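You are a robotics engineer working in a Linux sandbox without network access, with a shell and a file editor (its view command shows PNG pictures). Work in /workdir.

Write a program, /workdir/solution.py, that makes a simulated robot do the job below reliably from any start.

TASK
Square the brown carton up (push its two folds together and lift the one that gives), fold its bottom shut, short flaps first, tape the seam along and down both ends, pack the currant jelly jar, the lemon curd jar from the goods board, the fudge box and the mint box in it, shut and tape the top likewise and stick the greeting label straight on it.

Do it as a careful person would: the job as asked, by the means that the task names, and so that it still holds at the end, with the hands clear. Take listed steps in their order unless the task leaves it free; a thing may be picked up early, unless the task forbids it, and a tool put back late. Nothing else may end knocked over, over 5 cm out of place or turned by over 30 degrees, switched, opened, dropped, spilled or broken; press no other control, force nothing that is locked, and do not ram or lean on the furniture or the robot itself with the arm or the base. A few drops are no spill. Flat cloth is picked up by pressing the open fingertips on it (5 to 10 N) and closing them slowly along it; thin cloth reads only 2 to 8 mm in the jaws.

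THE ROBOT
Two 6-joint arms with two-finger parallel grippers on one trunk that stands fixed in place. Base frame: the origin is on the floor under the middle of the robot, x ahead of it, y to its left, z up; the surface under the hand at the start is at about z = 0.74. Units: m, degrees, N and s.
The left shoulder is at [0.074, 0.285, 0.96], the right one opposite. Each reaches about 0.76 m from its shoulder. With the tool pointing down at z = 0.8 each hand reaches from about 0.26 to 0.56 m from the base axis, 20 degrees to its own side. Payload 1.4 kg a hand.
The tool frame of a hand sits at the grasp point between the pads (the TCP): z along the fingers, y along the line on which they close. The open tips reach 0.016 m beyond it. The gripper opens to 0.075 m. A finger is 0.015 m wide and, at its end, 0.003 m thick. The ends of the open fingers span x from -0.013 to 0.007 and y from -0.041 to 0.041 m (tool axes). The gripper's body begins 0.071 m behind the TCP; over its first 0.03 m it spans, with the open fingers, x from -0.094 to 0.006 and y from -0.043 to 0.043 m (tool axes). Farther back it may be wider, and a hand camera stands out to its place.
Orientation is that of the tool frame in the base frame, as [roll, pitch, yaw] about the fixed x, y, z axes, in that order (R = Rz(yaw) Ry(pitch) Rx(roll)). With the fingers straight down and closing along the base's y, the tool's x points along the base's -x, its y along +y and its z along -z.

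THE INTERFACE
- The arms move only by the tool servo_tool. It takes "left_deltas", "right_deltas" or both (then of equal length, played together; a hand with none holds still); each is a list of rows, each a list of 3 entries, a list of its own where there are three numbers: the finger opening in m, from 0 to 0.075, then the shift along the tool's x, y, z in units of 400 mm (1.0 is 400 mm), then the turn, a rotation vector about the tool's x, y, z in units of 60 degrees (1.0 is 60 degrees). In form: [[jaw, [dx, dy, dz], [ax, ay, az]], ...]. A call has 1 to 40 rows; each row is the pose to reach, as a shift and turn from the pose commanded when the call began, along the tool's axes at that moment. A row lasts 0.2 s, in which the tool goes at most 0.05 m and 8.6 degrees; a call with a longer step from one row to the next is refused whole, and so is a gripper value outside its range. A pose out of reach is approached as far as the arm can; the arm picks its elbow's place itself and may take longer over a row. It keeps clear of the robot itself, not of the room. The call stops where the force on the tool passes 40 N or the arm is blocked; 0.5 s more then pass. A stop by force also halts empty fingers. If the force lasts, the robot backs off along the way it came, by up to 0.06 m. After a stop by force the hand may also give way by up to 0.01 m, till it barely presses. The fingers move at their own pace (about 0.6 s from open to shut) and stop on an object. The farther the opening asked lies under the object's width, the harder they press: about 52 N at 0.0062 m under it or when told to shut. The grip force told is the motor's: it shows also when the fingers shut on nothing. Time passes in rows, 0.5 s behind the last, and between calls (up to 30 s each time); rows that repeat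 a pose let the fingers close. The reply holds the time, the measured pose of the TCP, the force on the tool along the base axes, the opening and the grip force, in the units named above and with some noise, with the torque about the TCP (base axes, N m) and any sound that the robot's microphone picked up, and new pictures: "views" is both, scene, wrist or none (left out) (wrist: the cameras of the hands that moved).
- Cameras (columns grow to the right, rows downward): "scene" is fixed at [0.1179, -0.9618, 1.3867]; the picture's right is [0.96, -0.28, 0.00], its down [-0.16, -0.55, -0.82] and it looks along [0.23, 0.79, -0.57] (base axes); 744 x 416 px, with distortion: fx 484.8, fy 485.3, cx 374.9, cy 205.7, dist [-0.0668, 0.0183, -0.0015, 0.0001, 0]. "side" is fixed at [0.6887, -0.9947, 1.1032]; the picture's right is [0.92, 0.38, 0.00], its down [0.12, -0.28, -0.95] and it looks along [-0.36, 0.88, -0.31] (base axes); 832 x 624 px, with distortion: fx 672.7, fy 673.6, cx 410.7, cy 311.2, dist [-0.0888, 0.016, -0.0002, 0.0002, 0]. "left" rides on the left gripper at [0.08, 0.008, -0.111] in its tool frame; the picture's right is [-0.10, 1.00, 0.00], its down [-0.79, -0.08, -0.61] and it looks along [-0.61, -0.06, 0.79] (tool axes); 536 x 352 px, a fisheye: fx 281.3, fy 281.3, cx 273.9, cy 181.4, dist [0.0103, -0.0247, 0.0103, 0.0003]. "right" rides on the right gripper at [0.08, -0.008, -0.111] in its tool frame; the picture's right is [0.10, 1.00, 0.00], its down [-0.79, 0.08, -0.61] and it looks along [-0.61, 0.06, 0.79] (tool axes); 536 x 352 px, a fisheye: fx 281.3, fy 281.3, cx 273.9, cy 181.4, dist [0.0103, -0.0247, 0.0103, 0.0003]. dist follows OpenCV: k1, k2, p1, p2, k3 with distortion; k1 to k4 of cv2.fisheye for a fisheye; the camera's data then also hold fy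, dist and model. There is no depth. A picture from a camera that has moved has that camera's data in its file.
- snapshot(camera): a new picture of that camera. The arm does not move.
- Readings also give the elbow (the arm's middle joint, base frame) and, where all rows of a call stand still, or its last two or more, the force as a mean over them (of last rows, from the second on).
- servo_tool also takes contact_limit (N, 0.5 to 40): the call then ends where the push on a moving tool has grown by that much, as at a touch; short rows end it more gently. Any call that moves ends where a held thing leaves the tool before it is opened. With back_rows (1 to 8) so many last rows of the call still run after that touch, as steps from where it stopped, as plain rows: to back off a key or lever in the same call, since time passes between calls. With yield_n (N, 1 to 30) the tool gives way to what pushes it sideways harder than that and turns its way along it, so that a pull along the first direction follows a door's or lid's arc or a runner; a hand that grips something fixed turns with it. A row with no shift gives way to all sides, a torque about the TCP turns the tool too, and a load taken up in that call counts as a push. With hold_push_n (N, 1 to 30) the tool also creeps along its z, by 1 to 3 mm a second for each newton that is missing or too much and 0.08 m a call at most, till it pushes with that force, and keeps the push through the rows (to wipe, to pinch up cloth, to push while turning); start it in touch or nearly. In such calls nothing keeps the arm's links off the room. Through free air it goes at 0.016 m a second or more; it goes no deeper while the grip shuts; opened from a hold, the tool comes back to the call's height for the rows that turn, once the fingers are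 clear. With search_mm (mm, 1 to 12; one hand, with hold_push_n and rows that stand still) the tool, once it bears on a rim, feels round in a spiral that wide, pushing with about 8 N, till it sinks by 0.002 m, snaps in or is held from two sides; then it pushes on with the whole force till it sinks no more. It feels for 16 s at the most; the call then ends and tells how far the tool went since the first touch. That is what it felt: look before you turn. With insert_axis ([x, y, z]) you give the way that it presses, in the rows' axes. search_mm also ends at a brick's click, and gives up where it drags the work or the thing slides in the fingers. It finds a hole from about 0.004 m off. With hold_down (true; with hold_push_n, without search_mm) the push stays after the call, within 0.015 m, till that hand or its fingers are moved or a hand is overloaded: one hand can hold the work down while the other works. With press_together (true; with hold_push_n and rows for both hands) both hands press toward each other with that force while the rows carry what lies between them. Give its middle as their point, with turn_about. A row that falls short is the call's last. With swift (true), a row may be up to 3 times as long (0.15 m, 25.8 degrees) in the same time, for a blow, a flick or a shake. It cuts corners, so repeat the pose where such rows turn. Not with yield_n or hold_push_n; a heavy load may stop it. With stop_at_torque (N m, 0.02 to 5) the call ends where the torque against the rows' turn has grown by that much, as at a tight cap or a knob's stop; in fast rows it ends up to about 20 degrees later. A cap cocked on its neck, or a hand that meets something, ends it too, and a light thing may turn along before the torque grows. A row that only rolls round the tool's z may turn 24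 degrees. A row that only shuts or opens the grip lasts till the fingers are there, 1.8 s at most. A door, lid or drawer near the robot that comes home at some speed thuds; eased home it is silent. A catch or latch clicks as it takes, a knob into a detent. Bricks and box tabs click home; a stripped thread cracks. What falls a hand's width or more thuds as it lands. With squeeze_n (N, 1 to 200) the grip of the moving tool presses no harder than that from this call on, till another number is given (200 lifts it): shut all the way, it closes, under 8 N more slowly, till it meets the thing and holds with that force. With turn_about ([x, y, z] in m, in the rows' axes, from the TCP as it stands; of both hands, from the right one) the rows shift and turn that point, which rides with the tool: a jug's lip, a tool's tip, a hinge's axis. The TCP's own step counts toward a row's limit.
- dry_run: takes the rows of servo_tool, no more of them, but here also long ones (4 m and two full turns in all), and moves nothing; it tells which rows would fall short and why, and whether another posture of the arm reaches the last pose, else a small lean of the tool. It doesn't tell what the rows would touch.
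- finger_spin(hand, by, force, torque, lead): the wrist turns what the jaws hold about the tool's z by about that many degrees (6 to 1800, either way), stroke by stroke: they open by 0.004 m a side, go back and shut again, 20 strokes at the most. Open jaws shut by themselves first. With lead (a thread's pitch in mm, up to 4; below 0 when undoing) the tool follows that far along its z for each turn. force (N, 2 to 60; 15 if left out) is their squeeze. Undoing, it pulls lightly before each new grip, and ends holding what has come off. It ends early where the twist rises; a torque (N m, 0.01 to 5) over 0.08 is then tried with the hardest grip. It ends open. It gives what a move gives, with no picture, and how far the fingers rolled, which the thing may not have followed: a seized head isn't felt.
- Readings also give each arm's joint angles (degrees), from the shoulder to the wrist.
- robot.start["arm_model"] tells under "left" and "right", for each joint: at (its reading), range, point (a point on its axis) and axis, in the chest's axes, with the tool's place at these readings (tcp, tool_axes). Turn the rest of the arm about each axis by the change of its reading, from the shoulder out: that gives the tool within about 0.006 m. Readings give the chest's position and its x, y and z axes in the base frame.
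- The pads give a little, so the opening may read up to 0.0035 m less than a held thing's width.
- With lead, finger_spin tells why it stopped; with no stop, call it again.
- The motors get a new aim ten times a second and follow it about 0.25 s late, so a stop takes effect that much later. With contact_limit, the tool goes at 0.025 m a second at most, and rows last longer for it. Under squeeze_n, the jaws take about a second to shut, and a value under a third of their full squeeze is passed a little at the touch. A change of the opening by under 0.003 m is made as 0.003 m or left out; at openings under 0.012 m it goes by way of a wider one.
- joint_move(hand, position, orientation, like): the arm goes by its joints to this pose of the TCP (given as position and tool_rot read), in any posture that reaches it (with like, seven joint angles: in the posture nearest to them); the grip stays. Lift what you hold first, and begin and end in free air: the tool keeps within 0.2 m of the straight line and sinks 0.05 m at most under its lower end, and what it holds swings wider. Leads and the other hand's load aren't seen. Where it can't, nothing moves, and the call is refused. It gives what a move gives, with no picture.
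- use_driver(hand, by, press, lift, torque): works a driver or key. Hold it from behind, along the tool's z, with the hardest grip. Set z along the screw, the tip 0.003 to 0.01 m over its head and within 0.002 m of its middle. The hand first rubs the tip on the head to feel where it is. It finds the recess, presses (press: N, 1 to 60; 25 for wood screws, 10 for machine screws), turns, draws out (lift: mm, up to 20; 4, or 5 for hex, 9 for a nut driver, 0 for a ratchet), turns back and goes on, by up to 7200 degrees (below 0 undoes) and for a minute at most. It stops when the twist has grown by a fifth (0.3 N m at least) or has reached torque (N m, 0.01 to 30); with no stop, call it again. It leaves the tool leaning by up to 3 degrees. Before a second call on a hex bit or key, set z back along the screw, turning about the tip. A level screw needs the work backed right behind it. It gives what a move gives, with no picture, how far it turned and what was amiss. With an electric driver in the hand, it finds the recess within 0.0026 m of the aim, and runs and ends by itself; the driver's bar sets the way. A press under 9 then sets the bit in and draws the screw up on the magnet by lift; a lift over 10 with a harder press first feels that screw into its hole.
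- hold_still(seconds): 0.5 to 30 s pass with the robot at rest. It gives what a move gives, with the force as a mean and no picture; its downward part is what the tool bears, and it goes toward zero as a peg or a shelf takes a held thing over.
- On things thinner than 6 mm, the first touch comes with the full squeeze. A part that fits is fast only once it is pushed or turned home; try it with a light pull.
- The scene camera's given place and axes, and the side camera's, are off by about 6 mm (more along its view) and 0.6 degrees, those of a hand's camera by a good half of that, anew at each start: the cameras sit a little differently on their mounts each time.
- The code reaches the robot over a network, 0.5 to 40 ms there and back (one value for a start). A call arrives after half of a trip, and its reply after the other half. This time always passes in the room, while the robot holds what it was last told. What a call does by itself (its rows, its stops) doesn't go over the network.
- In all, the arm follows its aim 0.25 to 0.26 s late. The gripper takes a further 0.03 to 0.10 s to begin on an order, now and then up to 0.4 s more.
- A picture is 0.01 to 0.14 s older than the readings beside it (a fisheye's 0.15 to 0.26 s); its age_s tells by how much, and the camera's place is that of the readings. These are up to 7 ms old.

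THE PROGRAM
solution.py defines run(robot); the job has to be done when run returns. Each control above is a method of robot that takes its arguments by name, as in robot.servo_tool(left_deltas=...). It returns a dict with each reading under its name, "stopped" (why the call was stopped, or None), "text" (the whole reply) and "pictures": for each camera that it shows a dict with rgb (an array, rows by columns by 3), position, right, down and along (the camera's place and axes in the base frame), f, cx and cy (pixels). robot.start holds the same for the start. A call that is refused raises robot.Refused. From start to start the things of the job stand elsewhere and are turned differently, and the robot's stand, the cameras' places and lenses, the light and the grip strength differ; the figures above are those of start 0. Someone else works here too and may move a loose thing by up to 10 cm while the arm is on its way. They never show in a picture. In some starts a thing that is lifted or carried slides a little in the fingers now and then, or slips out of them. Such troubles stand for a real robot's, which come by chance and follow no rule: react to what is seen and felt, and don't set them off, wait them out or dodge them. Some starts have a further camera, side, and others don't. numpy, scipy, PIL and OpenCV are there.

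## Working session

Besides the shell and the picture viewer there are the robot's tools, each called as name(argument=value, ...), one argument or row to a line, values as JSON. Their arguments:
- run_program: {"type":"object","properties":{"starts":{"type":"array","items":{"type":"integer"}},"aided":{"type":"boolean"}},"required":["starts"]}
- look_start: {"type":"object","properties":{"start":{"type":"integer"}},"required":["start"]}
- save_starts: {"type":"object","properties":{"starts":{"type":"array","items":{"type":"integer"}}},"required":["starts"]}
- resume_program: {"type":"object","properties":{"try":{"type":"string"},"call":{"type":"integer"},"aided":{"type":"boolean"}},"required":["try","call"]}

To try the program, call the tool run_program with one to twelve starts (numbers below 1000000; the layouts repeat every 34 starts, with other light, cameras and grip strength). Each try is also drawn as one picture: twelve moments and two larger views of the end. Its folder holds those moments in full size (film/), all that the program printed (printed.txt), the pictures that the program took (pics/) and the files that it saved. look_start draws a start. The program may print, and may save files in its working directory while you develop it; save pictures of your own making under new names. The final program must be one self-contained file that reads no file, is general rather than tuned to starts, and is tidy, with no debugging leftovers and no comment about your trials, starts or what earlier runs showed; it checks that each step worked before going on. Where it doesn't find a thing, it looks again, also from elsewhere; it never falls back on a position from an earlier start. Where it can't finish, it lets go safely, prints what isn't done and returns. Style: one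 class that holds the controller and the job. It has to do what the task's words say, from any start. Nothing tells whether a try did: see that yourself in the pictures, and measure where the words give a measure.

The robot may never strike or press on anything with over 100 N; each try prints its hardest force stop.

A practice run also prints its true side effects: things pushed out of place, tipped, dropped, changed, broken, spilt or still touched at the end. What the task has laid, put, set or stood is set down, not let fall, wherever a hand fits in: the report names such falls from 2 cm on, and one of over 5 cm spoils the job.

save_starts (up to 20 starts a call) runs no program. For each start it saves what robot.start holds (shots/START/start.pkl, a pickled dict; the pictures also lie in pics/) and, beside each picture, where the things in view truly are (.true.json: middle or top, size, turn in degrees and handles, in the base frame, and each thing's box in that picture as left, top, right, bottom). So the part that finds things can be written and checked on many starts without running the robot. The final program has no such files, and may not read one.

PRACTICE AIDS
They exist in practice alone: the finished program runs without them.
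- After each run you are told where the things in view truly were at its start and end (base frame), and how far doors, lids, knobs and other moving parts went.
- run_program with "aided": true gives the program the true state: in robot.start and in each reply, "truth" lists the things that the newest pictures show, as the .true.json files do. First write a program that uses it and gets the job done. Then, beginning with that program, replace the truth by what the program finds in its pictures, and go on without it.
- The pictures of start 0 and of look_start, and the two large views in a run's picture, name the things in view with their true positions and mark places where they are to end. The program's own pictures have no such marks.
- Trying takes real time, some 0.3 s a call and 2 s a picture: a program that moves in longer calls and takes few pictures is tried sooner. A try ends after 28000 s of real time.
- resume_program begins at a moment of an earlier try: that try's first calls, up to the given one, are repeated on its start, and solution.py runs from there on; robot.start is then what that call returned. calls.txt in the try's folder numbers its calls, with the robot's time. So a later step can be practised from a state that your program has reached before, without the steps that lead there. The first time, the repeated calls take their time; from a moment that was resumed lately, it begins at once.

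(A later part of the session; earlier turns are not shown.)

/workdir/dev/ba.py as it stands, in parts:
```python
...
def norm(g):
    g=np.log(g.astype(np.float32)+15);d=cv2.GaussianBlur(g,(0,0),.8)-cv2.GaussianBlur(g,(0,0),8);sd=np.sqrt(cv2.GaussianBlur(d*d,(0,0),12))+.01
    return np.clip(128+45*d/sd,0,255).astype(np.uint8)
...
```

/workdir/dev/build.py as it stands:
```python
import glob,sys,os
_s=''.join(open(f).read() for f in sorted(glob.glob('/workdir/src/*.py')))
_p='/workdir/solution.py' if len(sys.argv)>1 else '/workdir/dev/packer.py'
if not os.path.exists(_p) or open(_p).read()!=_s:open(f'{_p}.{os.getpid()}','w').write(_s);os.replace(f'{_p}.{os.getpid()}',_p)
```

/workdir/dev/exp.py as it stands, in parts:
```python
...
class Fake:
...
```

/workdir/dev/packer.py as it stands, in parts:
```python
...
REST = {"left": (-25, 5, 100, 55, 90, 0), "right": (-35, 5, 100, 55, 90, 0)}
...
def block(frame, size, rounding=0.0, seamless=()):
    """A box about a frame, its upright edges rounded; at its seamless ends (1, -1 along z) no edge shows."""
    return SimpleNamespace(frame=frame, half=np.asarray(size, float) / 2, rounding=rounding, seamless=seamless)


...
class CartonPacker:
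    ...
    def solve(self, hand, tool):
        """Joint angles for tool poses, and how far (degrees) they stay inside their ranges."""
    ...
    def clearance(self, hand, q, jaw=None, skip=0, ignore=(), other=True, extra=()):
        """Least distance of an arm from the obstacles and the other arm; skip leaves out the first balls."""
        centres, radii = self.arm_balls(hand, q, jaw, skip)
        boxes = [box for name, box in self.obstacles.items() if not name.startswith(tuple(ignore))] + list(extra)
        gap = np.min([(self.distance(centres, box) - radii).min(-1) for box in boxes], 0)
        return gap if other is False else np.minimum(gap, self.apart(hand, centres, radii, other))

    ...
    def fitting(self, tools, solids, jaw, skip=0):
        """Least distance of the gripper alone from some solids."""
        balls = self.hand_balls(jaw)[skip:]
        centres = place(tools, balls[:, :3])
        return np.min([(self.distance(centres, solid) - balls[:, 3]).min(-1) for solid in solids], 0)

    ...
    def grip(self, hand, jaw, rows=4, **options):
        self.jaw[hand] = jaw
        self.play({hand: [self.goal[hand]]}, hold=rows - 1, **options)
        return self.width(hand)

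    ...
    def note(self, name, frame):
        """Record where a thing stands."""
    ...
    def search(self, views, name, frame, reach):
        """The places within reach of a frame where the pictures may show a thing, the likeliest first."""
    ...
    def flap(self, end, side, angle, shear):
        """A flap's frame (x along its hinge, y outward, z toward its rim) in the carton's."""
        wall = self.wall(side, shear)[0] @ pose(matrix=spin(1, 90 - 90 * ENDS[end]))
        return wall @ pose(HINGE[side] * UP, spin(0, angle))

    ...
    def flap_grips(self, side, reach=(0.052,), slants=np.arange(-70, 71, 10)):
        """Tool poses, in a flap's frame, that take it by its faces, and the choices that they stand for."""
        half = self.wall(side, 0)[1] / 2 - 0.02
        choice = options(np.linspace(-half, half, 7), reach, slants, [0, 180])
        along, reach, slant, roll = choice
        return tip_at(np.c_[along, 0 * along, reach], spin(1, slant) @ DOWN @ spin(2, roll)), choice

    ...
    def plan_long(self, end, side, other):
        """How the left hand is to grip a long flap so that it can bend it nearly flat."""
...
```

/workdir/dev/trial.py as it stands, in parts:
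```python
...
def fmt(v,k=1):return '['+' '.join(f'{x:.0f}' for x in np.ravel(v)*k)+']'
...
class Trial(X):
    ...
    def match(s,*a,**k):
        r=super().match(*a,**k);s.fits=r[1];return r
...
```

```bash
cd /workdir; python3 - <<'E'
import glob,re
import numpy as np
for f in sorted(glob.glob('runs/08[1-9]*_start*/log.txt')+glob.glob('runs/09*_start*/log.txt')):
    L=open(f).read().split('\n')
    out=[];cur=[];prev=''
    for l in L:
        if ' fold_long:' in l and ' l[' in l:
            e=np.array(re.search(r' e\[(.*?)\]',l).group(1).split(),float);r=re.search(r' r(\d+) ',l).group(1)
            cur.append(f"{np.linalg.norm(e):.0f}/{r}")
        if re.search(r' fold\(\d\)',l):
            if cur: out.append(' '.join(cur[:3])+' <'+re.sub(r'.*fit \S+ ','',prev)[:15]+'>');cur=[]
            prev=l
    if out:print(f[5:-8],' | '.join(out))
E
```

```text
081_start34 1/0 2/2 2/1 <bl79/78 br81/79> | 2/0 2/2 0/1 <bl84/89 br84/84> | 1/0 2/2 2/4 <tl63/64 tr80/78> | 2/0 1/1 1/1 <tl84/84 tr84/88>
081_start36 4/0 4/2 3/2 <bl78/78 br87/86> | 4/1 2/2 3/1 <bl84/89 br84/84>
081_start39 2/0 1/1 1/1 <bl80/77 br97/96> | 0/0 0/2 2/2 <bl84/89 br84/84>
081_start42 1/0 3/1 2/1 <bl79/78 br80/79> | 2/0 2/2 2/2 <bl84/89 br84/84>
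082_start36 2/0 3/2 3/2 <bl79/79 br80/80> | 1/0 0/1 2/1 <bl84/89 br84/84>
082_start39 1/1 1/1 1/1 <bl79/76 br79/79> | 2/0 1/1 1/1 <bl84/88 br84/84> | 1/0 2/2 1/4 <tl63/63 tr82/78> | 3/1 2/1 2/1 <tl84/85 tr84/88>
082_start42 1/0 2/1 2/1 <bl88/77 br78/77> | 1/0 1/1 2/0 <bl84/89 br84/84> | 1/0 3/2 3/4 <tl65/64 tr81/78> | 2/1 1/1 63/14 <tl84/85 tr84/88> | 4/0 3/1 3/1 <tl84/86 tr84/87>
082_start43 3/1 4/1 3/1 <bl77/78 br79/79> | 3/1 3/2 2/1 <bl84/89 br84/84>
084_start36 3/0 4/1 4/1 <bl90/79 br79/78> | 5/1 4/2 3/1 <bl84/89 br84/84> | 2/0 3/2 3/4 <tl61/63 tr78/78> | 4/1 3/1 65/14 <tl84/85 tr84/87> | 2/0 2/1 1/1 <tl84/85 tr84/87>
084_start39 1/0 2/1 2/1 <bl87/78 br83/79> | 1/0 1/2 2/1 <bl84/89 br84/84> | 2/0 2/2 3/3 <tl63/64 tr81/78> | 3/1 3/1 63/13 <tl84/85 tr84/88>
084_start42 2/0 2/2 2/1 <bl78/77 br78/77> | 0/0 1/2 2/1 <bl84/89 br84/84>
084_start43 2/0 3/1 2/1 <bl79/78 br84/98> | 4/1 3/2 3/1 <bl84/89 br84/84> | 1/0 2/2 2/4 <tl64/64 tr68/65> | 3/1 2/1 64/13 <tl84/85 tr84/87> | 4/0 3/1 2/1 <tl84/85 tr84/87>
086_start52 1/0 3/1 2/1 <bl81/80 br80/80> | 2/0 1/1 1/1 <bl84/89 br84/84> | 3/1 6/2 4/3 <tl67/63 tr81/78> | 3/0 1/1 61/13 <tl84/85 tr84/87> | 2/0 2/0 1/1 <tl84/86 tr84/87>
086_start65 0/0 3/1 2/1 <bl90/78 br96/95> | 2/0 2/2 1/1 <bl84/89 br84/84> | 2/0 3/2 2/4 <tl61/63 tr79/78> | 2/0 2/1 5/2 <tl84/84 tr84/88>
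086_start68 3/1 5/2 4/1 <bl79/77 br82/79> | 2/0 1/2 1/1 <bl84/89 br84/84> | 2/0 2/2 2/2 <tl64/63 tr80/78> | 2/0 2/2 2/1 <tl84/85 tr84/88>
086_start78 1/0 1/1 1/1 <br77/77 bl75/77> | 1/0 2/2 0/1 <br84/84 bl84/89> | 3/1 4/2 4/4 <tr78/78 tl62/63> | 4/1 3/1 1/1 <tr84/88 tl84/84>
087_start69 2/0 4/2 4/2 <br81/81 bl92/78> | 2/0 2/2 1/1 <br84/84 bl84/89> | 3/1 4/2 3/2 <tr79/78 tl64/63> | 2/1 1/1 2/1 <tr84/88 tl84/84>
087_start71 2/0 2/2 3/2 <bl77/79 br78/79> | 3/1 2/2 1/1 <bl84/89 br84/84> | 3/0 4/2 5/5 <tl66/63 tr78/78> | 4/1 3/1 67/14 <tl84/86 tr84/86> | 2/0 1/1 0/1 <tl84/86 tr84/86>
087_start72 1/0 1/1 1/1 <bl88/79 br80/80> | 1/0 2/1 2/1 <bl84/89 br84/84> | 3/0 3/1 2/3 <tl62/63 tr81/78> | 1/0 2/1 1/1 <tl84/85 tr84/87>
087_start74 1/1 3/1 2/1 <bl79/78 br96/96> | 1/0 2/2 0/1 <bl84/89 br84/84> | 1/0 2/2 1/2 <tl64/63 tr79/78> | 3/0 3/1 64/14 <tl84/84 tr84/88> | 4/0 3/1 2/1 <tl84/85 tr84/87>
091_start71 1/0 3/1 3/1 <bl78/78 br80/80> | 1/0 1/2 1/1 <bl84/89 br84/84> | 1/0 2/2 2/2 <tl64/63 tr77/78> | 2/0 0/1 1/1 <tl84/84 tr84/88>
091_start75 1/0 2/1 2/1 <bl79/78 br79/79> | 2/0 1/2 1/1 <bl84/89 br84/84> | 1/0 1/2 1/4 <tl63/63 tr78/78> | 2/1 2/1 65/13 <tl84/84 tr84/88> | 6/1 5/1 4/1 <tl84/85 tr84/87>
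091_start79 2/1 3/2 4/2 <br81/81 bl75/76> | 2/0 2/2 0/1 <br84/84 bl84/89> | 4/1 5/2 5/2 <tr94/78 tl64/63> | 3/1 2/1 1/1 <tr84/88 tl84/84>
091_start80 2/0 3/2 3/2 <bl89/78 br78/78> | 1/0 1/2 1/1 <bl84/89 br84/84> | 3/1 4/2 4/2 <tl65/64 tr81/78> | 2/0 1/1 1/1 <tl84/85 tr84/88>
```

```bash
cd /workdir; python3 - <<'E'
import glob,re,os
import numpy as np
for f in sorted(glob.glob('runs/08[1-9]*_start*/log.txt')+glob.glob('runs/09*_start*/log.txt')):
    d=os.path.dirname(f)
    for l in open(f):
        if ' fold_long:' in l and ' l[' in l:
            e=np.array(re.search(r' e\[(.*?)\]',l).group(1).split(),float)
            if np.linalg.norm(e)>30:
                t=int(re.search(r'(\d+)s',l).group(1))
                print(d,l.strip()[:120],[x for x in os.listdir(d+'/film') if t-3<=int(x[3:-5])<=t+17])
E
sed -n 1,230p src/10_kin.py
```

```text
runs/082_start42 [545] 1282s fold_long:1704 l[390 -200 894] e[38 1 50] o86/19 r14 w5.8 []
runs/084_start36 [543] 1244s fold_long:1727 l[386 -200 897] e[38 3 53] o91/19 r14 w6.5 []
runs/084_start39 [558] 1244s fold_long:1727 l[386 -197 894] e[38 3 50] o88/18 r13 w5.6 []
runs/084_start43 [558] 1316s fold_long:1727 l[375 -222 896] e[37 -1 52] o92/18 r13 w5.2 []
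runs/086_start52 [565] 1315s fold_long:1758 l[377 -201 893] e[36 -1 49] o85/18 r13 w5.7 []
runs/087_start71 [543] 1283s fold_long:1763 l[385 -200 898] e[40 2 54] o94/19 r14 w6.2 F[-2 8 18] q[2 6 2 9 -2 4] []
runs/087_start74 [520] 1184s fold_long:1763 l[388 -202 897] e[38 1 52] o90/18 r14 w5.8 F[-2 8 18] q[2 5 2 9 -2 3] []
runs/091_start75 [492] 1147s fold_long:1776 l[386 -203 898] e[37 0 54] o92/19 r13 w5.0 F[-2 8 18] q[2 6 2 9 -2 3] ['09_1162s.png']
    # ------------------------------------------------------------------ kinematics

    def chain(self, hand, q):
        """Tool pose, joint places and joint axes for joint angles of any leading shape."""
        q = np.asarray(q, float)
        side, d = SIDE[hand], np.degrees(q)
        turn = spin(2, side * d[..., 0])
        out, across = turn[..., 0], turn[..., 1]

        def link(length, angle):
            return length * (np.sin(angle)[..., None] * out + np.cos(angle)[..., None] * UP)

        shoulder = self.base[hand] + SHOULDER_OUT * out + SHOULDER_Z * UP
        elbow = shoulder + link(UPPER_ARM, q[..., 1])
        wrist = elbow + link(FOREARM, q[..., 1] + q[..., 2] - CROOK)
        centre = wrist + link(WRIST, q[..., 1:4].sum(-1))
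        pitched = turn @ spin(1, d[..., 1:4].sum(-1) - 180)
        axes = pitched @ spin(0, side * (90 - d[..., 4])) @ DOWN @ spin(2, side * d[..., 5])
        places = np.stack([shoulder - SHOULDER_OUT * out, shoulder, elbow, wrist, centre, centre], -2)
        turns = np.stack([side * turn[..., 2], *[across] * 3, -side * pitched[..., 0], side * axes[..., 2]], -2)
        stand = self.stand[hand]
        return stand @ pose(centre + axes @ WRIST_TO_TCP, axes), place(stand, places), turns @ stand[:3, :3].T

    def forward(self, hand, q):
        return self.chain(hand, q)[0]

    def solve(self, hand, tool):
        """Joint angles for tool poses, and how far (degrees) they stay inside their ranges."""
        tool = inverse(self.stand[hand]) @ tool
        side, axes = SIDE[hand], tool[..., :3, :3]
        centre = tool[..., :3, 3] - axes @ WRIST_TO_TCP - self.base[hand]
        azimuth = np.arctan2(centre[..., 1], centre[..., 0])
        local = np.swapaxes(spin(2, np.degrees(azimuth)), -1, -2) @ axes
        q5 = np.arccos(np.clip(side * local[..., 1, 2], -1, 1))
        pitch = np.arctan2(local[..., 0, 2], local[..., 2, 2]) % (2 * np.pi)
        r = np.hypot(centre[..., 0], centre[..., 1]) - SHOULDER_OUT - WRIST * np.sin(pitch)
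        z = centre[..., 2] - SHOULDER_Z - WRIST * np.cos(pitch)
        cosine = (r * r + z * z - UPPER_ARM ** 2 - FOREARM ** 2) / (2 * UPPER_ARM * FOREARM)
        bend = np.arccos(np.clip(cosine, -1, 1))
        q2 = np.arctan2(r, z) - np.arctan2(FOREARM * np.sin(bend), UPPER_ARM + FOREARM * np.cos(bend))
        rest = spin(1, np.degrees(pitch) - 180) @ spin(0, side * (90 - np.degrees(q5))) @ DOWN
        roll = np.swapaxes(rest, -1, -2) @ local
        q6 = side * np.arctan2(roll[..., 1, 0], roll[..., 0, 0])
        q = np.stack([side * azimuth, q2, bend + CROOK, pitch - q2 - bend - CROOK, q5, q6], -1)
        read = q - self.offset[hand]
        margin = np.degrees(np.minimum(read - WORKING_RANGE[:, 0], WORKING_RANGE[:, 1] - read).min(-1))
        return q, margin - 200 * np.maximum(cosine - 1, 0)

    def jacobian(self, hand, q):
        tool, places, turns = self.chain(hand, q)
        return np.vstack([np.cross(turns, tool[:3, 3] - places).T, turns.T])

    def read_pose(self, hand):
        turn = Rotation.from_euler("xyz", self.reply[hand + "_tool_rot"], degrees=True)
        return pose(self.reply[hand + "_position"], turn.as_matrix())

    def joints(self, hand):
        """True joint angles now."""
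        read = self.solve(hand, self.stand[hand] @ self.read_pose(hand))[0]
        return read + self.offset[hand] + self.give(hand, read)

    def give(self, hand, q):
        """What the joints yield beyond their motors, to weight and to play."""
        tool, places, turns = self.chain(hand, q)
        weights = [(1.2, (places[1] + places[2]) / 2, 1), (1.0, (places[2] + places[3]) / 2, 2),
                   (0.6, places[4], 3), (0.8, place(tool, [-0.03, 0, -0.1]), 5)]
        torque = sum(-9.81 * mass * np.cross(turns, centre - places)[:, 2] * (np.arange(6) <= last)
                     for mass, centre, last in weights)
        return JOINT_FLEX * (torque - self.burden(hand, q)) - JOINT_PLAY * self.sense[hand]

    def forces(self, hand):
        """The forces that make a hand's push and bear its load, each with its point of the tool."""
        forces = [(self.push[hand], self.bearing[hand])]
        if self.load[hand] is not None:
            forces.append((9.81 * self.load[hand].mass * UP, self.load[hand].centre))
        return forces

    def burden(self, hand, q):
        """The joint torques that these forces take."""
        tool, places, turns = self.chain(hand, q)
        return sum(np.cross(turns, place(tool, point) - places) @ force for force, point in self.forces(hand))

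    def tool(self, hand):
        """True tool pose now."""
        return self.forward(hand, self.joints(hand))

    def aimed(self, hand):
        """The tool pose last asked for."""
        return self.forward(hand, self.goal[hand])

    def width(self, hand):
        return self.reply[hand + "_width"]

    # ------------------------------------------------------------------ clearance

    @staticmethod
    def hand_balls(jaw):
        """Balls (x, y, z, radius in tool axes) that cover the gripper; the fingertips come first."""
        finger = [(0, 0.0015, 0.012, 0.003), (-0.004, 0.0015, 0.004, 0.004), (0.002, 0.002, -0.008, 0.004),
                  (-0.018, 0.002, -0.008, 0.004), (0, 0.003, -0.022, 0.006), (-0.015, 0.003, -0.022, 0.006),
                  (-0.031, 0.003, -0.022, 0.006)]
        finger += [(x, 0.009, -0.04, 0.009) for x in (-0.003, -0.025, -0.047)]
        finger += [(x, 0.019, -0.058, 0.01) for x in np.linspace(-0.004, -0.084, 5)]
        balls = [(x, s * (jaw / 2 + y), z, r) for x, y, z, r in finger for s in (-1, 1)]
        balls += [(x, y, -0.07, 0.012) for x in np.linspace(-0.006, -0.082, 4) for y in (-0.032, 0, 0.032)]
        balls += [(-0.085, 0, -0.097, 0.015)] + [(-0.044, 0, z, 0.031) for z in (-0.1, -0.13, -0.16)]
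        balls += [(x, 0, -0.128, 0.009) for x in (0, 0.02, 0.04, 0.06)] + [(0.087, 0, -0.12, 0.02)]
        return np.array(balls)

    def arm_balls(self, hand, q, jaw=None, skip=0):
        """Centres and radii of balls that cover the hand, its load and the arm."""
        tool, places, turns = self.chain(hand, q)
        local = self.hand_balls(self.jaw[hand] if jaw is None else jaw)[skip:]
        if self.load[hand] is not None:
            local = np.vstack([local, self.load[hand].balls])
        centres = place(tool, local[:, :3])
        shoulder, elbow, wrist, centre = (places[..., i, :] for i in range(1, 5))
        motor = -SIDE[hand] * turns[..., 4, :]
        arm = [(centre + 0.045 * motor, 0.036), (centre + 0.068 * motor, 0.035), (wrist, 0.045),
               ((wrist + centre) / 2, 0.035), (0.35 * shoulder + 0.65 * elbow, 0.04)]
        crook = elbow + 0.057 * (wrist - elbow) + 0.231 * np.cross(wrist - elbow, turns[..., 2, :])
        arm += [(elbow + across * turns[..., 2, :], 0.052) for across in (-0.015, 0.015)]
        arm += [(crook + (wrist - crook) * t, 0.042) for t in (0, 0.17, 0.34, 0.51, 0.68, 0.85)]
        return (np.concatenate([centres, np.stack([p for p, _ in arm], -2)], -2),
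                np.r_[local[:, 3], [r for _, r in arm]])

    @staticmethod
    def distance(points, box):
        p = np.abs((points - box.frame[:3, 3]) @ box.frame[:3, :3]) - box.half
        flat = p[..., :2] + box.rounding
        flat = np.linalg.norm(np.maximum(flat, 0), axis=-1) + np.minimum(flat.max(-1), 0) - box.rounding
        return np.hypot(np.maximum(flat, 0), np.maximum(p[..., 2], 0)) + np.minimum(np.maximum(flat, p[..., 2]), 0)

    def clearance(self, hand, q, jaw=None, skip=0, ignore=(), other=True, extra=()):
        """Least distance of an arm from the obstacles and the other arm; skip leaves out the first balls."""
        centres, radii = self.arm_balls(hand, q, jaw, skip)
        boxes = [box for name, box in self.obstacles.items() if not name.startswith(tuple(ignore))] + list(extra)
        gap = np.min([(self.distance(centres, box) - radii).min(-1) for box in boxes], 0)
        return gap if other is False else np.minimum(gap, self.apart(hand, centres, radii, other))

    def apart(self, hand, centres, radii, other=True):
        """Least distance of an arm's balls from the other arm, as it stands or at given joint angles."""
        theirs, sizes = self.arm_balls(MATE[hand], self.goal[MATE[hand]] if other is True else other, skip=FINGERTIPS)
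        big, large = (radii > 0.009) | (radii < 0.0035), sizes > 0.009
        gaps = np.linalg.norm(centres[..., big, None, :] - theirs[..., None, large, :], axis=-1)
        return (gaps - radii[big, None] - sizes[large]).min((-1, -2)) - 0.01

    def fitting(self, tools, solids, jaw, skip=0):
        """Least distance of the gripper alone from some solids."""
        balls = self.hand_balls(jaw)[skip:]
        centres = place(tools, balls[:, :3])
        return np.min([(self.distance(centres, solid) - balls[:, 3]).min(-1) for solid in solids], 0)

    def choose(self, hand, tools, cost=0.0, enough=0.02, **options):
        """Index and worth (m of clearance, roughly) of the best of several pose sequences [option, step]."""
        q, margin = self.solve(hand, tools)
        margin = margin.min(-1)
        jump = np.degrees(np.abs(np.diff(q, axis=1)).max((1, 2), initial=0))
        ease = np.minimum(margin - 10, 0) * 0.0012 - 0.2 * (margin < 1.5) - (jump > 120)
        cost, enough = np.broadcast_to(cost, ease.shape), np.broadcast_to(enough, ease.shape)
        hope = ease + enough - cost
        order = np.argsort(-hope)
        best, worth = order[0], -np.inf
        for start in range(0, min(len(order), 1200), 30):
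            part = order[start:start + 30]
            if hope[part[0]] <= worth:
                break
            total = ease[part] - cost[part] + np.minimum(self.clearance(hand, q[part], **options).min(-1), enough[part])
            if total.max() > worth:
                best, worth = part[np.argmax(total)], total.max()
        return best, worth + cost[best]

    def stance(self, hand, points, axes=STANCES, cost=0.0, enough=0.015, **options):
        """Of several attitudes, the one in which the shut fingertips best reach a row of points, and its worth."""
        tools = np.stack([tip_at(point, axes) for point in points], 1)
        best, worth = self.choose(hand, tools, cost, enough, **{"jaw": 0, "skip": FINGERTIPS, **options})
        return axes[best], worth

    def route(self, hand, target, **options):
        """Joint-space corners of a clear way from the present goal to the target joints."""
        ends = np.array([self.goal[hand], target])
        gaps, tips = self.clearance(hand, ends, **options), self.forward(hand, ends)[:, :3, 3]
        low = np.minimum(WORKING_RANGE[:, 0] + self.offset[hand] + [0.05, 0.05, 0.35, 0.05, 0.05, 0.05], ends.min(0))
        high = np.maximum(WORKING_RANGE[:, 1] + self.offset[hand] - 0.05, ends.max(0))
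        rng = np.random.default_rng(0)

        def advance(a, b, room):
            """How far the straight way from a to b is clear; close to either end less room will do."""
            q = np.linspace(a, b, int(np.abs(b - a).max() / 0.04) + 2)
            away = np.linalg.norm(self.forward(hand, q)[:, None, :3, 3] - tips, axis=-1)
            want = np.minimum(room, (gaps - 0.002 + 0.15 * away).min(1))
            blocked = np.flatnonzero(self.clearance(hand, q, **options) < want)
            return b if not len(blocked) else q[max(blocked[0] - 2, 0)]

        def backed_off(q, back, up):
            tool = self.forward(hand, q)
            moved, margin = self.solve(hand, shifted(tool, up * UP - back * tool[:3, 2]))
            return moved if margin > 1 else q

        def searched(room):
            steps = [(0, 0.04), (0.04, 0), (0.03, 0.08), (0.1, 0), (0.04, 0.15), (0.06, 0.24)]
            trees = [[[q]] + [[q, advance(q, backed_off(q, *step), room)] for step in steps] for q in ends]
            for first, last in sorted(itertools.product(*trees), key=lambda ways: len(ways[0]) + len(ways[1])):
                if advance(first[-1], last[-1], room) is last[-1]:
                    return first + last[::-1]
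            for turn in range(400):
                wish = np.clip(ends[0] + (ends[1] - ends[0]) * rng.uniform(0, 1, 6) + rng.normal(0, 0.5, 6), low, high)
                for tree in trees[::1 if turn % 2 else -1]:
                    way = min(tree, key=lambda way: np.linalg.norm((way[-1] - wish) * [3, 3, 2, 1, 1, 0.6]))
                    wish, aimed = advance(way[-1], wish, room), wish
                    tree.append(way + [wish])
                if wish is aimed:
                    return trees[0][-1] + trees[1][-1][-2::-1]
            return None

        def tightened(corners, room):
            corners = [q for a, b in zip(corners, corners[1:]) for q in np.linspace(a, b, 5)[:-1]] + corners[-1:]
            way = [corners.pop(0)]
            while corners:
                last = next(i for i, q in reversed(list(enumerate(corners))) if not i or advance(way[-1], q, room) is q)
                way, corners = way + [corners[last]], corners[last + 1:]
            return way[::-1]

        for room in (0.025, 0.012):
            corners = searched(room)
            if corners:
                for turn in range(4):
                    corners = tightened(corners, room)
                return corners
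        raise RuntimeError(f"the {hand} arm has no clear way")
```

```bash
cd /workdir; python3 -c "
from PIL import Image
im=Image.open('runs/091_start75/film/09_1162s.png');print(im.size)
im.crop((200,30,480,260)).resize((1120,920),Image.LANCZOS).save('tmp/a.png')"
cat > dev/t_long.py <<'E'
import sys;sys.path.insert(0,'/workdir/dev')
from trial import *
from exp import Fake
import os
os.chdir('/workdir/tmp')
for ck,end,far,near in (('091_start75/s9','top','back','front'),('091_start80/s9','top','back','front'),('091_start75/s2','bottom','front','back')):
    b=Trial(Fake(3),ck)
    b.shear=2
    b.bends.update({(end,'left'):84,(end,'right'):84,(end,far):42});b.note('carton',b.at['carton'])
    b.goal['right']=np.radians(REST['right'])
    p=b.plan_long(end,near,True);F=b.at['carton']
    print(ck,'grip',fmt(p.grip[:3,3],1e3),np.round(p.grip[:3,2],2),np.round(p.grip[:3,0],2),p.worth)
    for a in (0,25,40,45,50,55,65,78):
        T=F@b.flap(end,near,a,2)@p.grip
        print(a,'far',fmt(b.fitting(T,[b.obstacles[f'carton {end} {far}']],0.004),1e3),'short',fmt(b.fitting(T,[b.obstacles[f'carton {end} {k}'] for k in('left','right')],0.004),1e3),'arm',fmt(b.clearance('left',b.solve('left',T)[0],jaw=.004,skip=40,other=False),1e3))
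E
python3 dev/t_long.py
```

```text
(640, 400)
091_start75/s9 grip [98 0 62] [-0.87  0.   -0.5 ] [ 0.5   0.   -0.87] 0.012
0 far [84] short [54] arm [39]
25 far [47] short [47] arm [54]
40 far [24] short [38] arm [47]
45 far [14] short [35] arm [42]
50 far [4] short [31] arm [37]
55 far [-4] short [27] arm [34]
65 far [-8] short [18] arm [25]
78 far [-8] short [3] arm [6]
091_start80/s9 grip [99 0 60] [-0.94  0.   -0.34] [ 0.34  0.   -0.94] 0.012
0 far [83] short [53] arm [44]
25 far [50] short [47] arm [50]
40 far [26] short [38] arm [47]
45 far [16] short [35] arm [43]
50 far [8] short [31] arm [41]
55 far [3] short [27] arm [37]
65 far [4] short [18] arm [29]
78 far [4] short [6] arm [15]
091_start75/s2 grip [98 0 62] [-0.87  0.   -0.5 ] [ 0.5   0.   -0.87] 0.012
0 far [90] short [54] arm [64]
25 far [53] short [47] arm [72]
40 far [27] short [39] arm [50]
45 far [17] short [35] arm [46]
50 far [9] short [31] arm [43]
55 far [4] short [27] arm [40]
65 far [2] short [19] arm [29]
78 far [2] short [6] arm [12]
```

View /workdir/tmp/a.png

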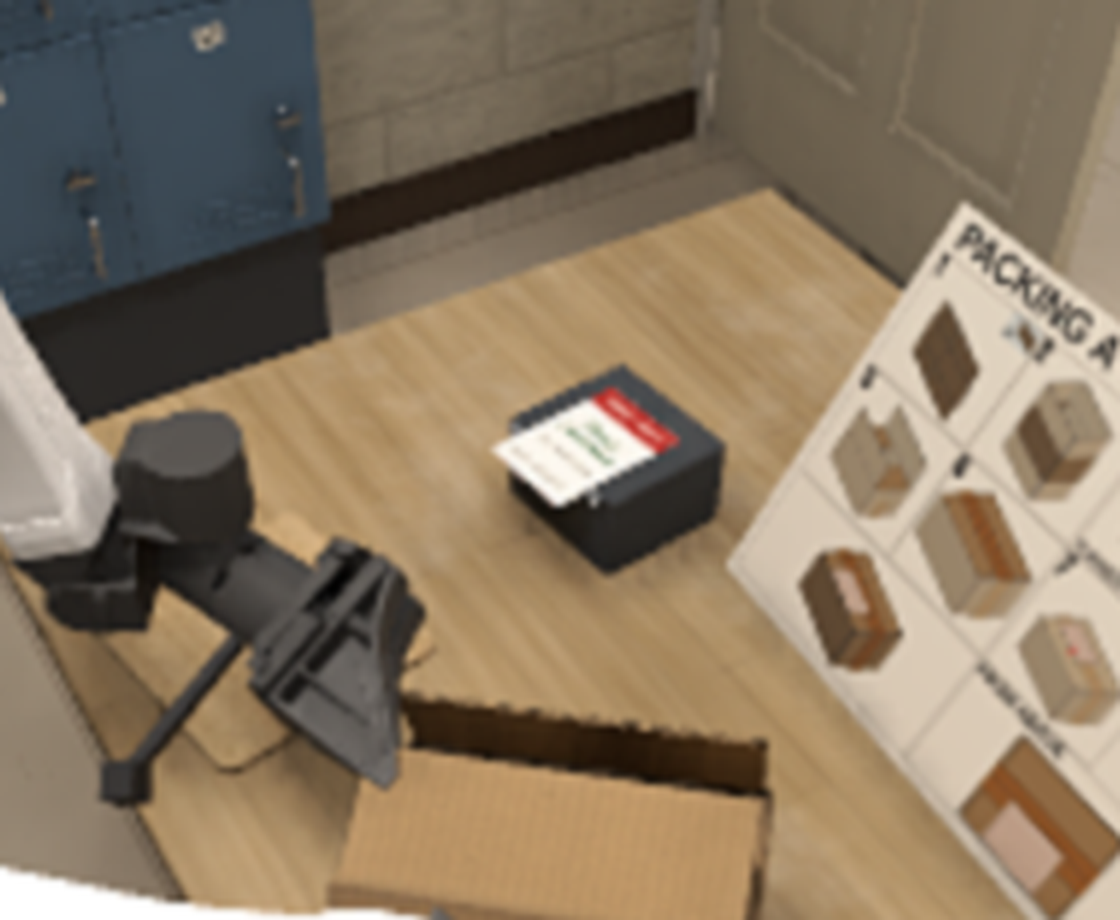

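```bash
cd /workdir; cat > dev/t_long.py <<'E'
import sys;sys.path.insert(0,'/workdir/dev')
from trial import *
from exp import Fake
import os
os.chdir('/workdir/tmp')
for ck,end,far,near in (('091_start75/s9','top','back','front'),('091_start80/s9','top','back','front'),('091_start75/s2','bottom','front','back')):
    b=Trial(Fake(3),ck)
    b.shear=2
    b.bends.update({(end,'left'):84,(end,'right'):84,(end,far):42});b.note('carton',b.at['carton'])
    b.goal['right']=np.radians(REST['right']);F=b.at['carton']
    grips,ch=b.flap_grips(near,[0.045,0.055],np.arange(-100,101,10))
    T=np.stack([F@b.flap(end,near,a,2)@grips for a in (0,25,50,60,70,78)],1)
    q,m=b.solve('left',T);m=m.min(1)
    f=b.fitting(T,[b.obstacles[f'carton {end} {far}']],0.004).min(1)
    s=b.fitting(T[:,-1],[block(F,[.217,.157,.1])],0.004)
    own=b.fitting(T[:,0],[b.obstacles[f'carton {end} {near}']],0.035)
    print(ck)
    for k in np.flatnonzero((m>2)&(own>0.004)&(f>-.01)):
        print(fmt(ch[:2,k],1e3),ch[2:,k],'margin',round(m[k]),'far',fmt(f[k],1e3),'box',fmt(s[k],1e3),'own',fmt(own[k],1e3),'clear',fmt(b.clearance('left',q[k],jaw=.004,ignore=('carton',)+b.packed).min(),1e3))
E
python3 dev/t_long.py
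```

```text
091_start75/s9
[57 45] [ 80. 180.] margin 7 far [-4] box [-6] own [13] clear [52]
[57 55] [ 80. 180.] margin 7 far [-4] box [-4] own [13] clear [60]
[85 45] [ 50. 180.] margin 27 far [-9] box [-9] own [13] clear [43]
[85 45] [ 60. 180.] margin 17 far [-6] box [-2] own [13] clear [38]
[85 45] [ 70. 180.] margin 8 far [6] box [4] own [13] clear [41]
[85 55] [ 50. 180.] margin 27 far [-10] box [-9] own [13] clear [47]
[85 55] [ 60. 180.] margin 17 far [-8] box [3] own [13] clear [39]
[85 55] [ 70. 180.] margin 9 far [3] box [6] own [13] clear [41]
091_start80/s9
[57 45] [ 80. 180.] margin 9 far [-4] box [-6] own [13] clear [51]
[57 45] [ 90. 180.] margin 3 far [11] box [-8] own [13] clear [12]
[57 55] [ 80. 180.] margin 9 far [-4] box [-4] own [13] clear [59]
[57 55] [ 90. 180.] margin 3 far [5] box [-6] own [13] clear [20]
[85 45] [ 50. 180.] margin 23 far [-9] box [-9] own [13] clear [45]
[85 45] [ 60. 180.] margin 20 far [-6] box [-2] own [13] clear [41]
[85 45] [ 70. 180.] margin 11 far [6] box [4] own [13] clear [44]
[85 45] [ 80. 180.] margin 3 far [18] box [3] own [13] clear [35]
[85 55] [ 50. 180.] margin 22 far [-10] box [-9] own [13] clear [49]
[85 55] [ 60. 180.] margin 21 far [-8] box [3] own [13] clear [41]
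[85 55] [ 70. 180.] margin 11 far [3] box [6] own [13] clear [44]
[85 55] [ 80. 180.] margin 4 far [14] box [5] own [13] clear [43]
091_start75/s2
[57 45] [ 50. 180.] margin 33 far [-9] box [-16] own [13] clear [67]
[57 45] [ 60. 180.] margin 25 far [-10] box [-13] own [13] clear [68]
[57 45] [ 70. 180.] margin 18 far [-7] box [-9] own [13] clear [59]
[57 45] [ 80. 180.] margin 12 far [6] box [-4] own [13] clear [49]
[57 45] [ 90. 180.] margin 8 far [18] box [-3] own [13] clear [33]
[57 45] [100. 180.] margin 4 far [30] box [-4] own [13] clear [12]
[57 55] [ 60. 180.] margin 25 far [-10] box [-11] own [13] clear [69]
[57 55] [ 80. 180.] margin 12 far [-2] box [-2] own [13] clear [56]
[57 55] [ 90. 180.] margin 8 far [10] box [-3] own [13] clear [37]
[57 55] [100. 180.] margin 4 far [22] box [-3] own [13] clear [17]
[85 45] [ 50. 180.] margin 29 far [-9] box [-4] own [13] clear [70]
[85 45] [ 60. 180.] margin 21 far [1] box [2] own [13] clear [57]
[85 45] [ 70. 180.] margin 14 far [15] box [4] own [13] clear [41]
[85 45] [ 80. 180.] margin 8 far [27] box [4] own [13] clear [29]
[85 45] [ 90. 180.] margin 3 far [39] box [3] own [13] clear [18]
[85 55] [ 50. 180.] margin 30 far [-10] box [-4] own [13] clear [70]
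[85 55] [ 60. 180.] margin 21 far [2] box [5] own [13] clear [63]
[85 55] [ 70. 180.] margin 14 far [14] box [6] own [13] clear [48]
[85 55] [ 80. 180.] margin 8 far [24] box [6] own [13] clear [36]
[85 55] [ 90. 180.] margin 3 far [32] box [5] own [13] clear [22]
```

```bash
cd /workdir; sed -n 326,342p runs/091_start80/log.txt | cut -c1-220; grep -B4 -A3 "blocked" runs/091_start79/log.txt | cut -c1-220; grep -B5 -A3 "blocked" runs/091_start71/log.txt | cut -c1-220
```

```text
[376] 877s lookout:1212 l[390 -122 978] e[-0 1 -4] o11/1 r0 w0.0 
[378] 881s lookout:1212 r[444 -318 986] e[-0 -0 -0] o1/1 r0 w0.0 
[379] 881s turn_over(2) [466 -210 818] 111 err [-4 2 -0] [0 -0 0] shear 2/1 fit 0.49 
[380] 891s pinch:2117 l[383 -104 797] e[-0 1 0] o6/1 r0 w0.0 
[381] 895s pinch:2117 r[476 -343 796] e[-1 0 -0] o4/1 r0 w0.0 
[382] 896s pinch:2119 l[391 -121 797] e[0 1 1] o4/1 r0 w0.0 r[469 -327 793] e[-1 -1 -4] o7/1 r0 w0.0 
[383] 898s pinch:2120 l[390 -120 797] e[-0 2 0] o56/11 r0 w0.0 F[-6 11 1] q[1 -0 -2 -8 -2 -1] r[469 -327 792] e[-2 -0 -5] o39/9 r1 w0.0 F[6 -7 -3] q[2 -0 1 6 -5 1] 
[384] 900s pinch:2124 l[390 -119 852] e[2 4 -5] o69/13 r1 w0.0 F[-3 9 -3] q[1 -2 -2 -8 -2 -1] r[467 -326 854] e[-2 1 -3] o38/8 r1 w0.0 F[3 -7 -2] q[2 -1 1 6 -5 1] 
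   [385] stopped in row 1 (left hand): the arm was blocked (hand on something outside); the commanded pose is now the measured one [] [0.0, 0.4, 0.2] [-0.2, -0.3, -0.2]
[387] 902s pinch:2124 l[387 -118 850] e[1 0 -0] o1/0 r0 w0.0 r[462 -331 855] e[-0 -0 0] o0/0 r0 w0.0 STOP None
[388] 904s pinch:2124 l[435 -107 851] e[3 -2 7] o45/10 r1 w0.0 F[-7 9 0] q[1 0 -2 -7 -3 -2] r[509 -312 850] e[-3 -2 6] o38/8 r1 w0.0 F[-2 -6 1] q[3 2 0 5 -4 1] 
[389] 905s pinch:2124 l[438 -107 842] e[5 -1 13] o37/9 r2 w0.0 F[-2 8 3] q[1 1 -1 -7 -3 -1] r[512 -313 832] e[-1 -3 3] o41/9 r1 w0.0 F[-2 -5 2] q[3 1 1 5 -4 1] 
[390] 907s pinch:2126 l[436 -105 832] e[4 0 3] o10/1 r1 w0.0 r[513 -311 831] e[0 -1 2] o8/1 r1 w0.0 
[391] 908s pinch:2127 l[425 -88 826] e[-0 1 -3] o5/1 r0 w0.0 r[519 -326 832] e[0 1 3] o6/0 r0 w0.0 
[392] 910s lookout:1212 l[479 -104 971] e[-0 1 2] o4/0 r0 w0.0 
[394] 915s lookout:1212 r[403 -257 962] e[-0 1 -0] o5/1 r0 w0.0 
[395] 915s turn_over(2) [473 -208 793] 107 err [-5 1 0] [-0 0 -2] shear 2/1 fit 0.46 
[384] 829s pinch:2117 r[554 -304 774] e[1 -0 1] o8/1 r0 w0.0 
[385] 831s pinch:2119 l[451 -88 775] e[-0 -0 2] o5/1 r0 w0.0 r[545 -288 769] e[-1 -1 -4] o6/0 r0 w0.0 
[386] 832s pinch:2120 l[451 -87 774] e[-0 1 1] o56/11 r1 w0.0 F[-6 11 1] q[1 -0 -2 -7 -3 -1] r[543 -287 767] e[-2 -0 -6] o42/9 r1 w0.0 F[7 -10 -4] q[2 -0 1 5 -4 2] 
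[387] 834s pinch:2124 l[418 -107 773] e[5 2 0] o65/12 r1 w0.0 F[-1 6 -1] q[1 -2 -1 -8 -1 -1] r[528 -296 773] e[-2 -2 -0] o38/10 r1 w0.0 F[2 -4 0] q[2 1 0 7 -4 1] 
   [388] stopped in row 6 (left hand): the arm was blocked (hand on something outside); the commanded pose is now the measured one [] [-0.1, 0.7, -0.2] [-0.4, -0.4, -0.5]
[390] 838s pinch:2124 l[378 -126 771] e[1 -1 1] o2/0 r0 w0.0 r[515 -306 772] e[0 -0 -0] o1/0 r0 w0.0 STOP None
[391] 839s pinch:2126 l[378 -126 771] e[1 -1 1] o1/0 r0 w0.0 r[515 -306 772] e[0 -0 -0] o1/0 r0 w0.0 
[392] 840s pinch:2127 l[364 -114 769] e[-1 1 -4] o7/1 r1 w0.0 r[525 -315 774] e[-0 -0 2] o3/1 r1 w0.0 
[216] 528s steady:1937 l[404 -160 932] e[-2 -0 -0] o3/0 r0 w0.0 
[217] 529s steady:1938 l[404 -161 922] e[-1 -1 2] o9/1 r0 w0.0 
[218] 530s steady:1939 l[407 -162 926] e[1 -3 7] o75/13 r1 w0.0 F[-0 1 8] q[-0 3 2 7 -1 1] 
[219] 532s tape_wall:2000 r[511 -269 873] e[0 1 1] o35/9 r0 w21.9 
[220] 534s tape_wall:2000 l[407 -161 925] e[1 -2 5] o82/14 r1 w0.0 F[-1 3 9] q[-0 4 2 7 -1 2] r[507 -267 872] e[-3 3 -0] o29/7 r1 w21.9 F[7 -4 -3] q[1 -1 -0 0 -5 4] 
   [221] stopped in row 5 (left hand): the arm was blocked (hand on something outside); the commanded pose is now the measured one [] [-0.2, 0.6, 0.7] [1.1, -0.3, -1.6]
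[223] 537s tape_wall:2000 l[406 -162 923] e[-0 0 -1] o1/0 r0 w0.0 r[487 -267 853] e[0 -1 0] o34/8 r0 w21.9 STOP None
[223] 537s TROUBLE taping its bottom RuntimeError('the hands were stopped at the carton') ['<lambda>:2376', 'tape:2078', 'lay_tape:2038', 'tape_wall:2000', '<genexpr>:2000', 'stamp:1978', 'bear:1968']
[223] 537s real 588 cpu 79 CK trouble223
```

```bash
cd /workdir; grep -n -i "lead" tmp/src_087/*.py | cut -c1-200; python3 - <<'E'
import glob,re,collections
import numpy as np
for run in ('087','091'):
  D=collections.defaultdict(list)
  for f in sorted(glob.glob(f'runs/{run}_start*/log.txt')):
    for l in open(f):
        m=re.match(r'\[\d+\] \d+s (\w+):(\d+) ',l)
        if not m:continue
        for h,o,F in re.findall(r'([lr])\[[^\]]*\] e\[[^\]]*\] o(\d+)/\d+ r\d+ w[\d.]+ F\[([^\]]*)\]',l):
            F=np.linalg.norm(np.array(F.split(),float));D[m.group(1),h].append((int(o)-4*F,int(o),F))
  print(run)
  for k,v in D.items():
    v=np.array(v)
    if v[:,0].max()>33:print(k,len(v),'excess pct50/90/max',np.round(np.percentile(v[:,0],[50,90,100])),'o',np.round(np.percentile(v[:,1],[50,90,100])),'F',np.round(np.percentile(v[:,2],[10,50,90]),1))
E
```

```text
tmp/src_087/00_head.py:33:GREATEST_LEAD = np.array([0.082, np.radians(13.3)])
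tmp/src_087/10_kin.py:4:        """Tool pose, joint places and joint axes for joint angles of any leading shape."""
tmp/src_087/20_move.py:5:        lead = self.burden(hand, q) / JOINT_STIFFNESS
tmp/src_087/20_move.py:6:        strain = np.linalg.norm((self.jacobian(hand, q) @ lead).reshape(2, 3), axis=1) / GREATEST_LEAD
tmp/src_087/20_move.py:8:             + lead / max(1, *strain))
087
('pin_and_swing', 'l') 63 excess pct50/90/max [12. 30. 41.] o [74. 84. 91.] F [ 7.4 14.7 16.9]
('fold_long', 'l') 54 excess pct50/90/max [22. 34. 38.] o [50. 57. 94.] F [5.1 6.5 8.9]
('tack', 'l') 21 excess pct50/90/max [31. 49. 52.] o [60. 86. 88.] F [ 7.   8.1 10. ]
('tape_along', 'l') 23 excess pct50/90/max [48. 52. 55.] o [85. 88. 89.] F [ 8.4  9.1 10.2]
('steady', 'l') 14 excess pct50/90/max [32. 49. 50.] o [82. 89. 92.] F [ 9.9 12.3 14.2]
('tape_wall', 'l') 77 excess pct50/90/max [33. 46. 55.] o [85. 89. 93.] F [10.2 12.2 13.9]
('lay_tape', 'l') 13 excess pct50/90/max [33. 50. 52.] o [82. 90. 93.] F [ 9.3 12.  13. ]
('pinch', 'l') 85 excess pct50/90/max [18. 40. 51.] o [52. 59. 68.] F [ 4.1  7.5 12.4]
091
('pin_and_swing', 'l') 59 excess pct50/90/max [15. 41. 55.] o [66. 90. 99.] F [ 8.3 12.8 15.1]
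('fold_long', 'l') 51 excess pct50/90/max [21. 29. 41.] o [49. 55. 92.] F [5.1 7.  9.7]
('pinch', 'l') 83 excess pct50/90/max [15. 41. 48.] o [53. 59. 69.] F [ 3.7  8.6 12. ]
('tack', 'l') 18 excess pct50/90/max [41. 49. 53.] o [70. 82. 85.] F [7.4 8.1 9.1]
('tape_along', 'l') 27 excess pct50/90/max [45. 49. 53.] o [78. 81. 83.] F [7.2 8.1 9.4]
('steady', 'l') 17 excess pct50/90/max [35. 42. 45.] o [81. 86. 89.] F [ 9.6 12.2 14.9]
('tape_wall', 'l') 93 excess pct50/90/max [37. 48. 55.] o [85. 95. 98.] F [ 9.6 12.7 14.5]
('lay_tape', 'l') 16 excess pct50/90/max [33. 49. 54.] o [81. 88. 89.] F [ 8.4 12.1 13.5]
```

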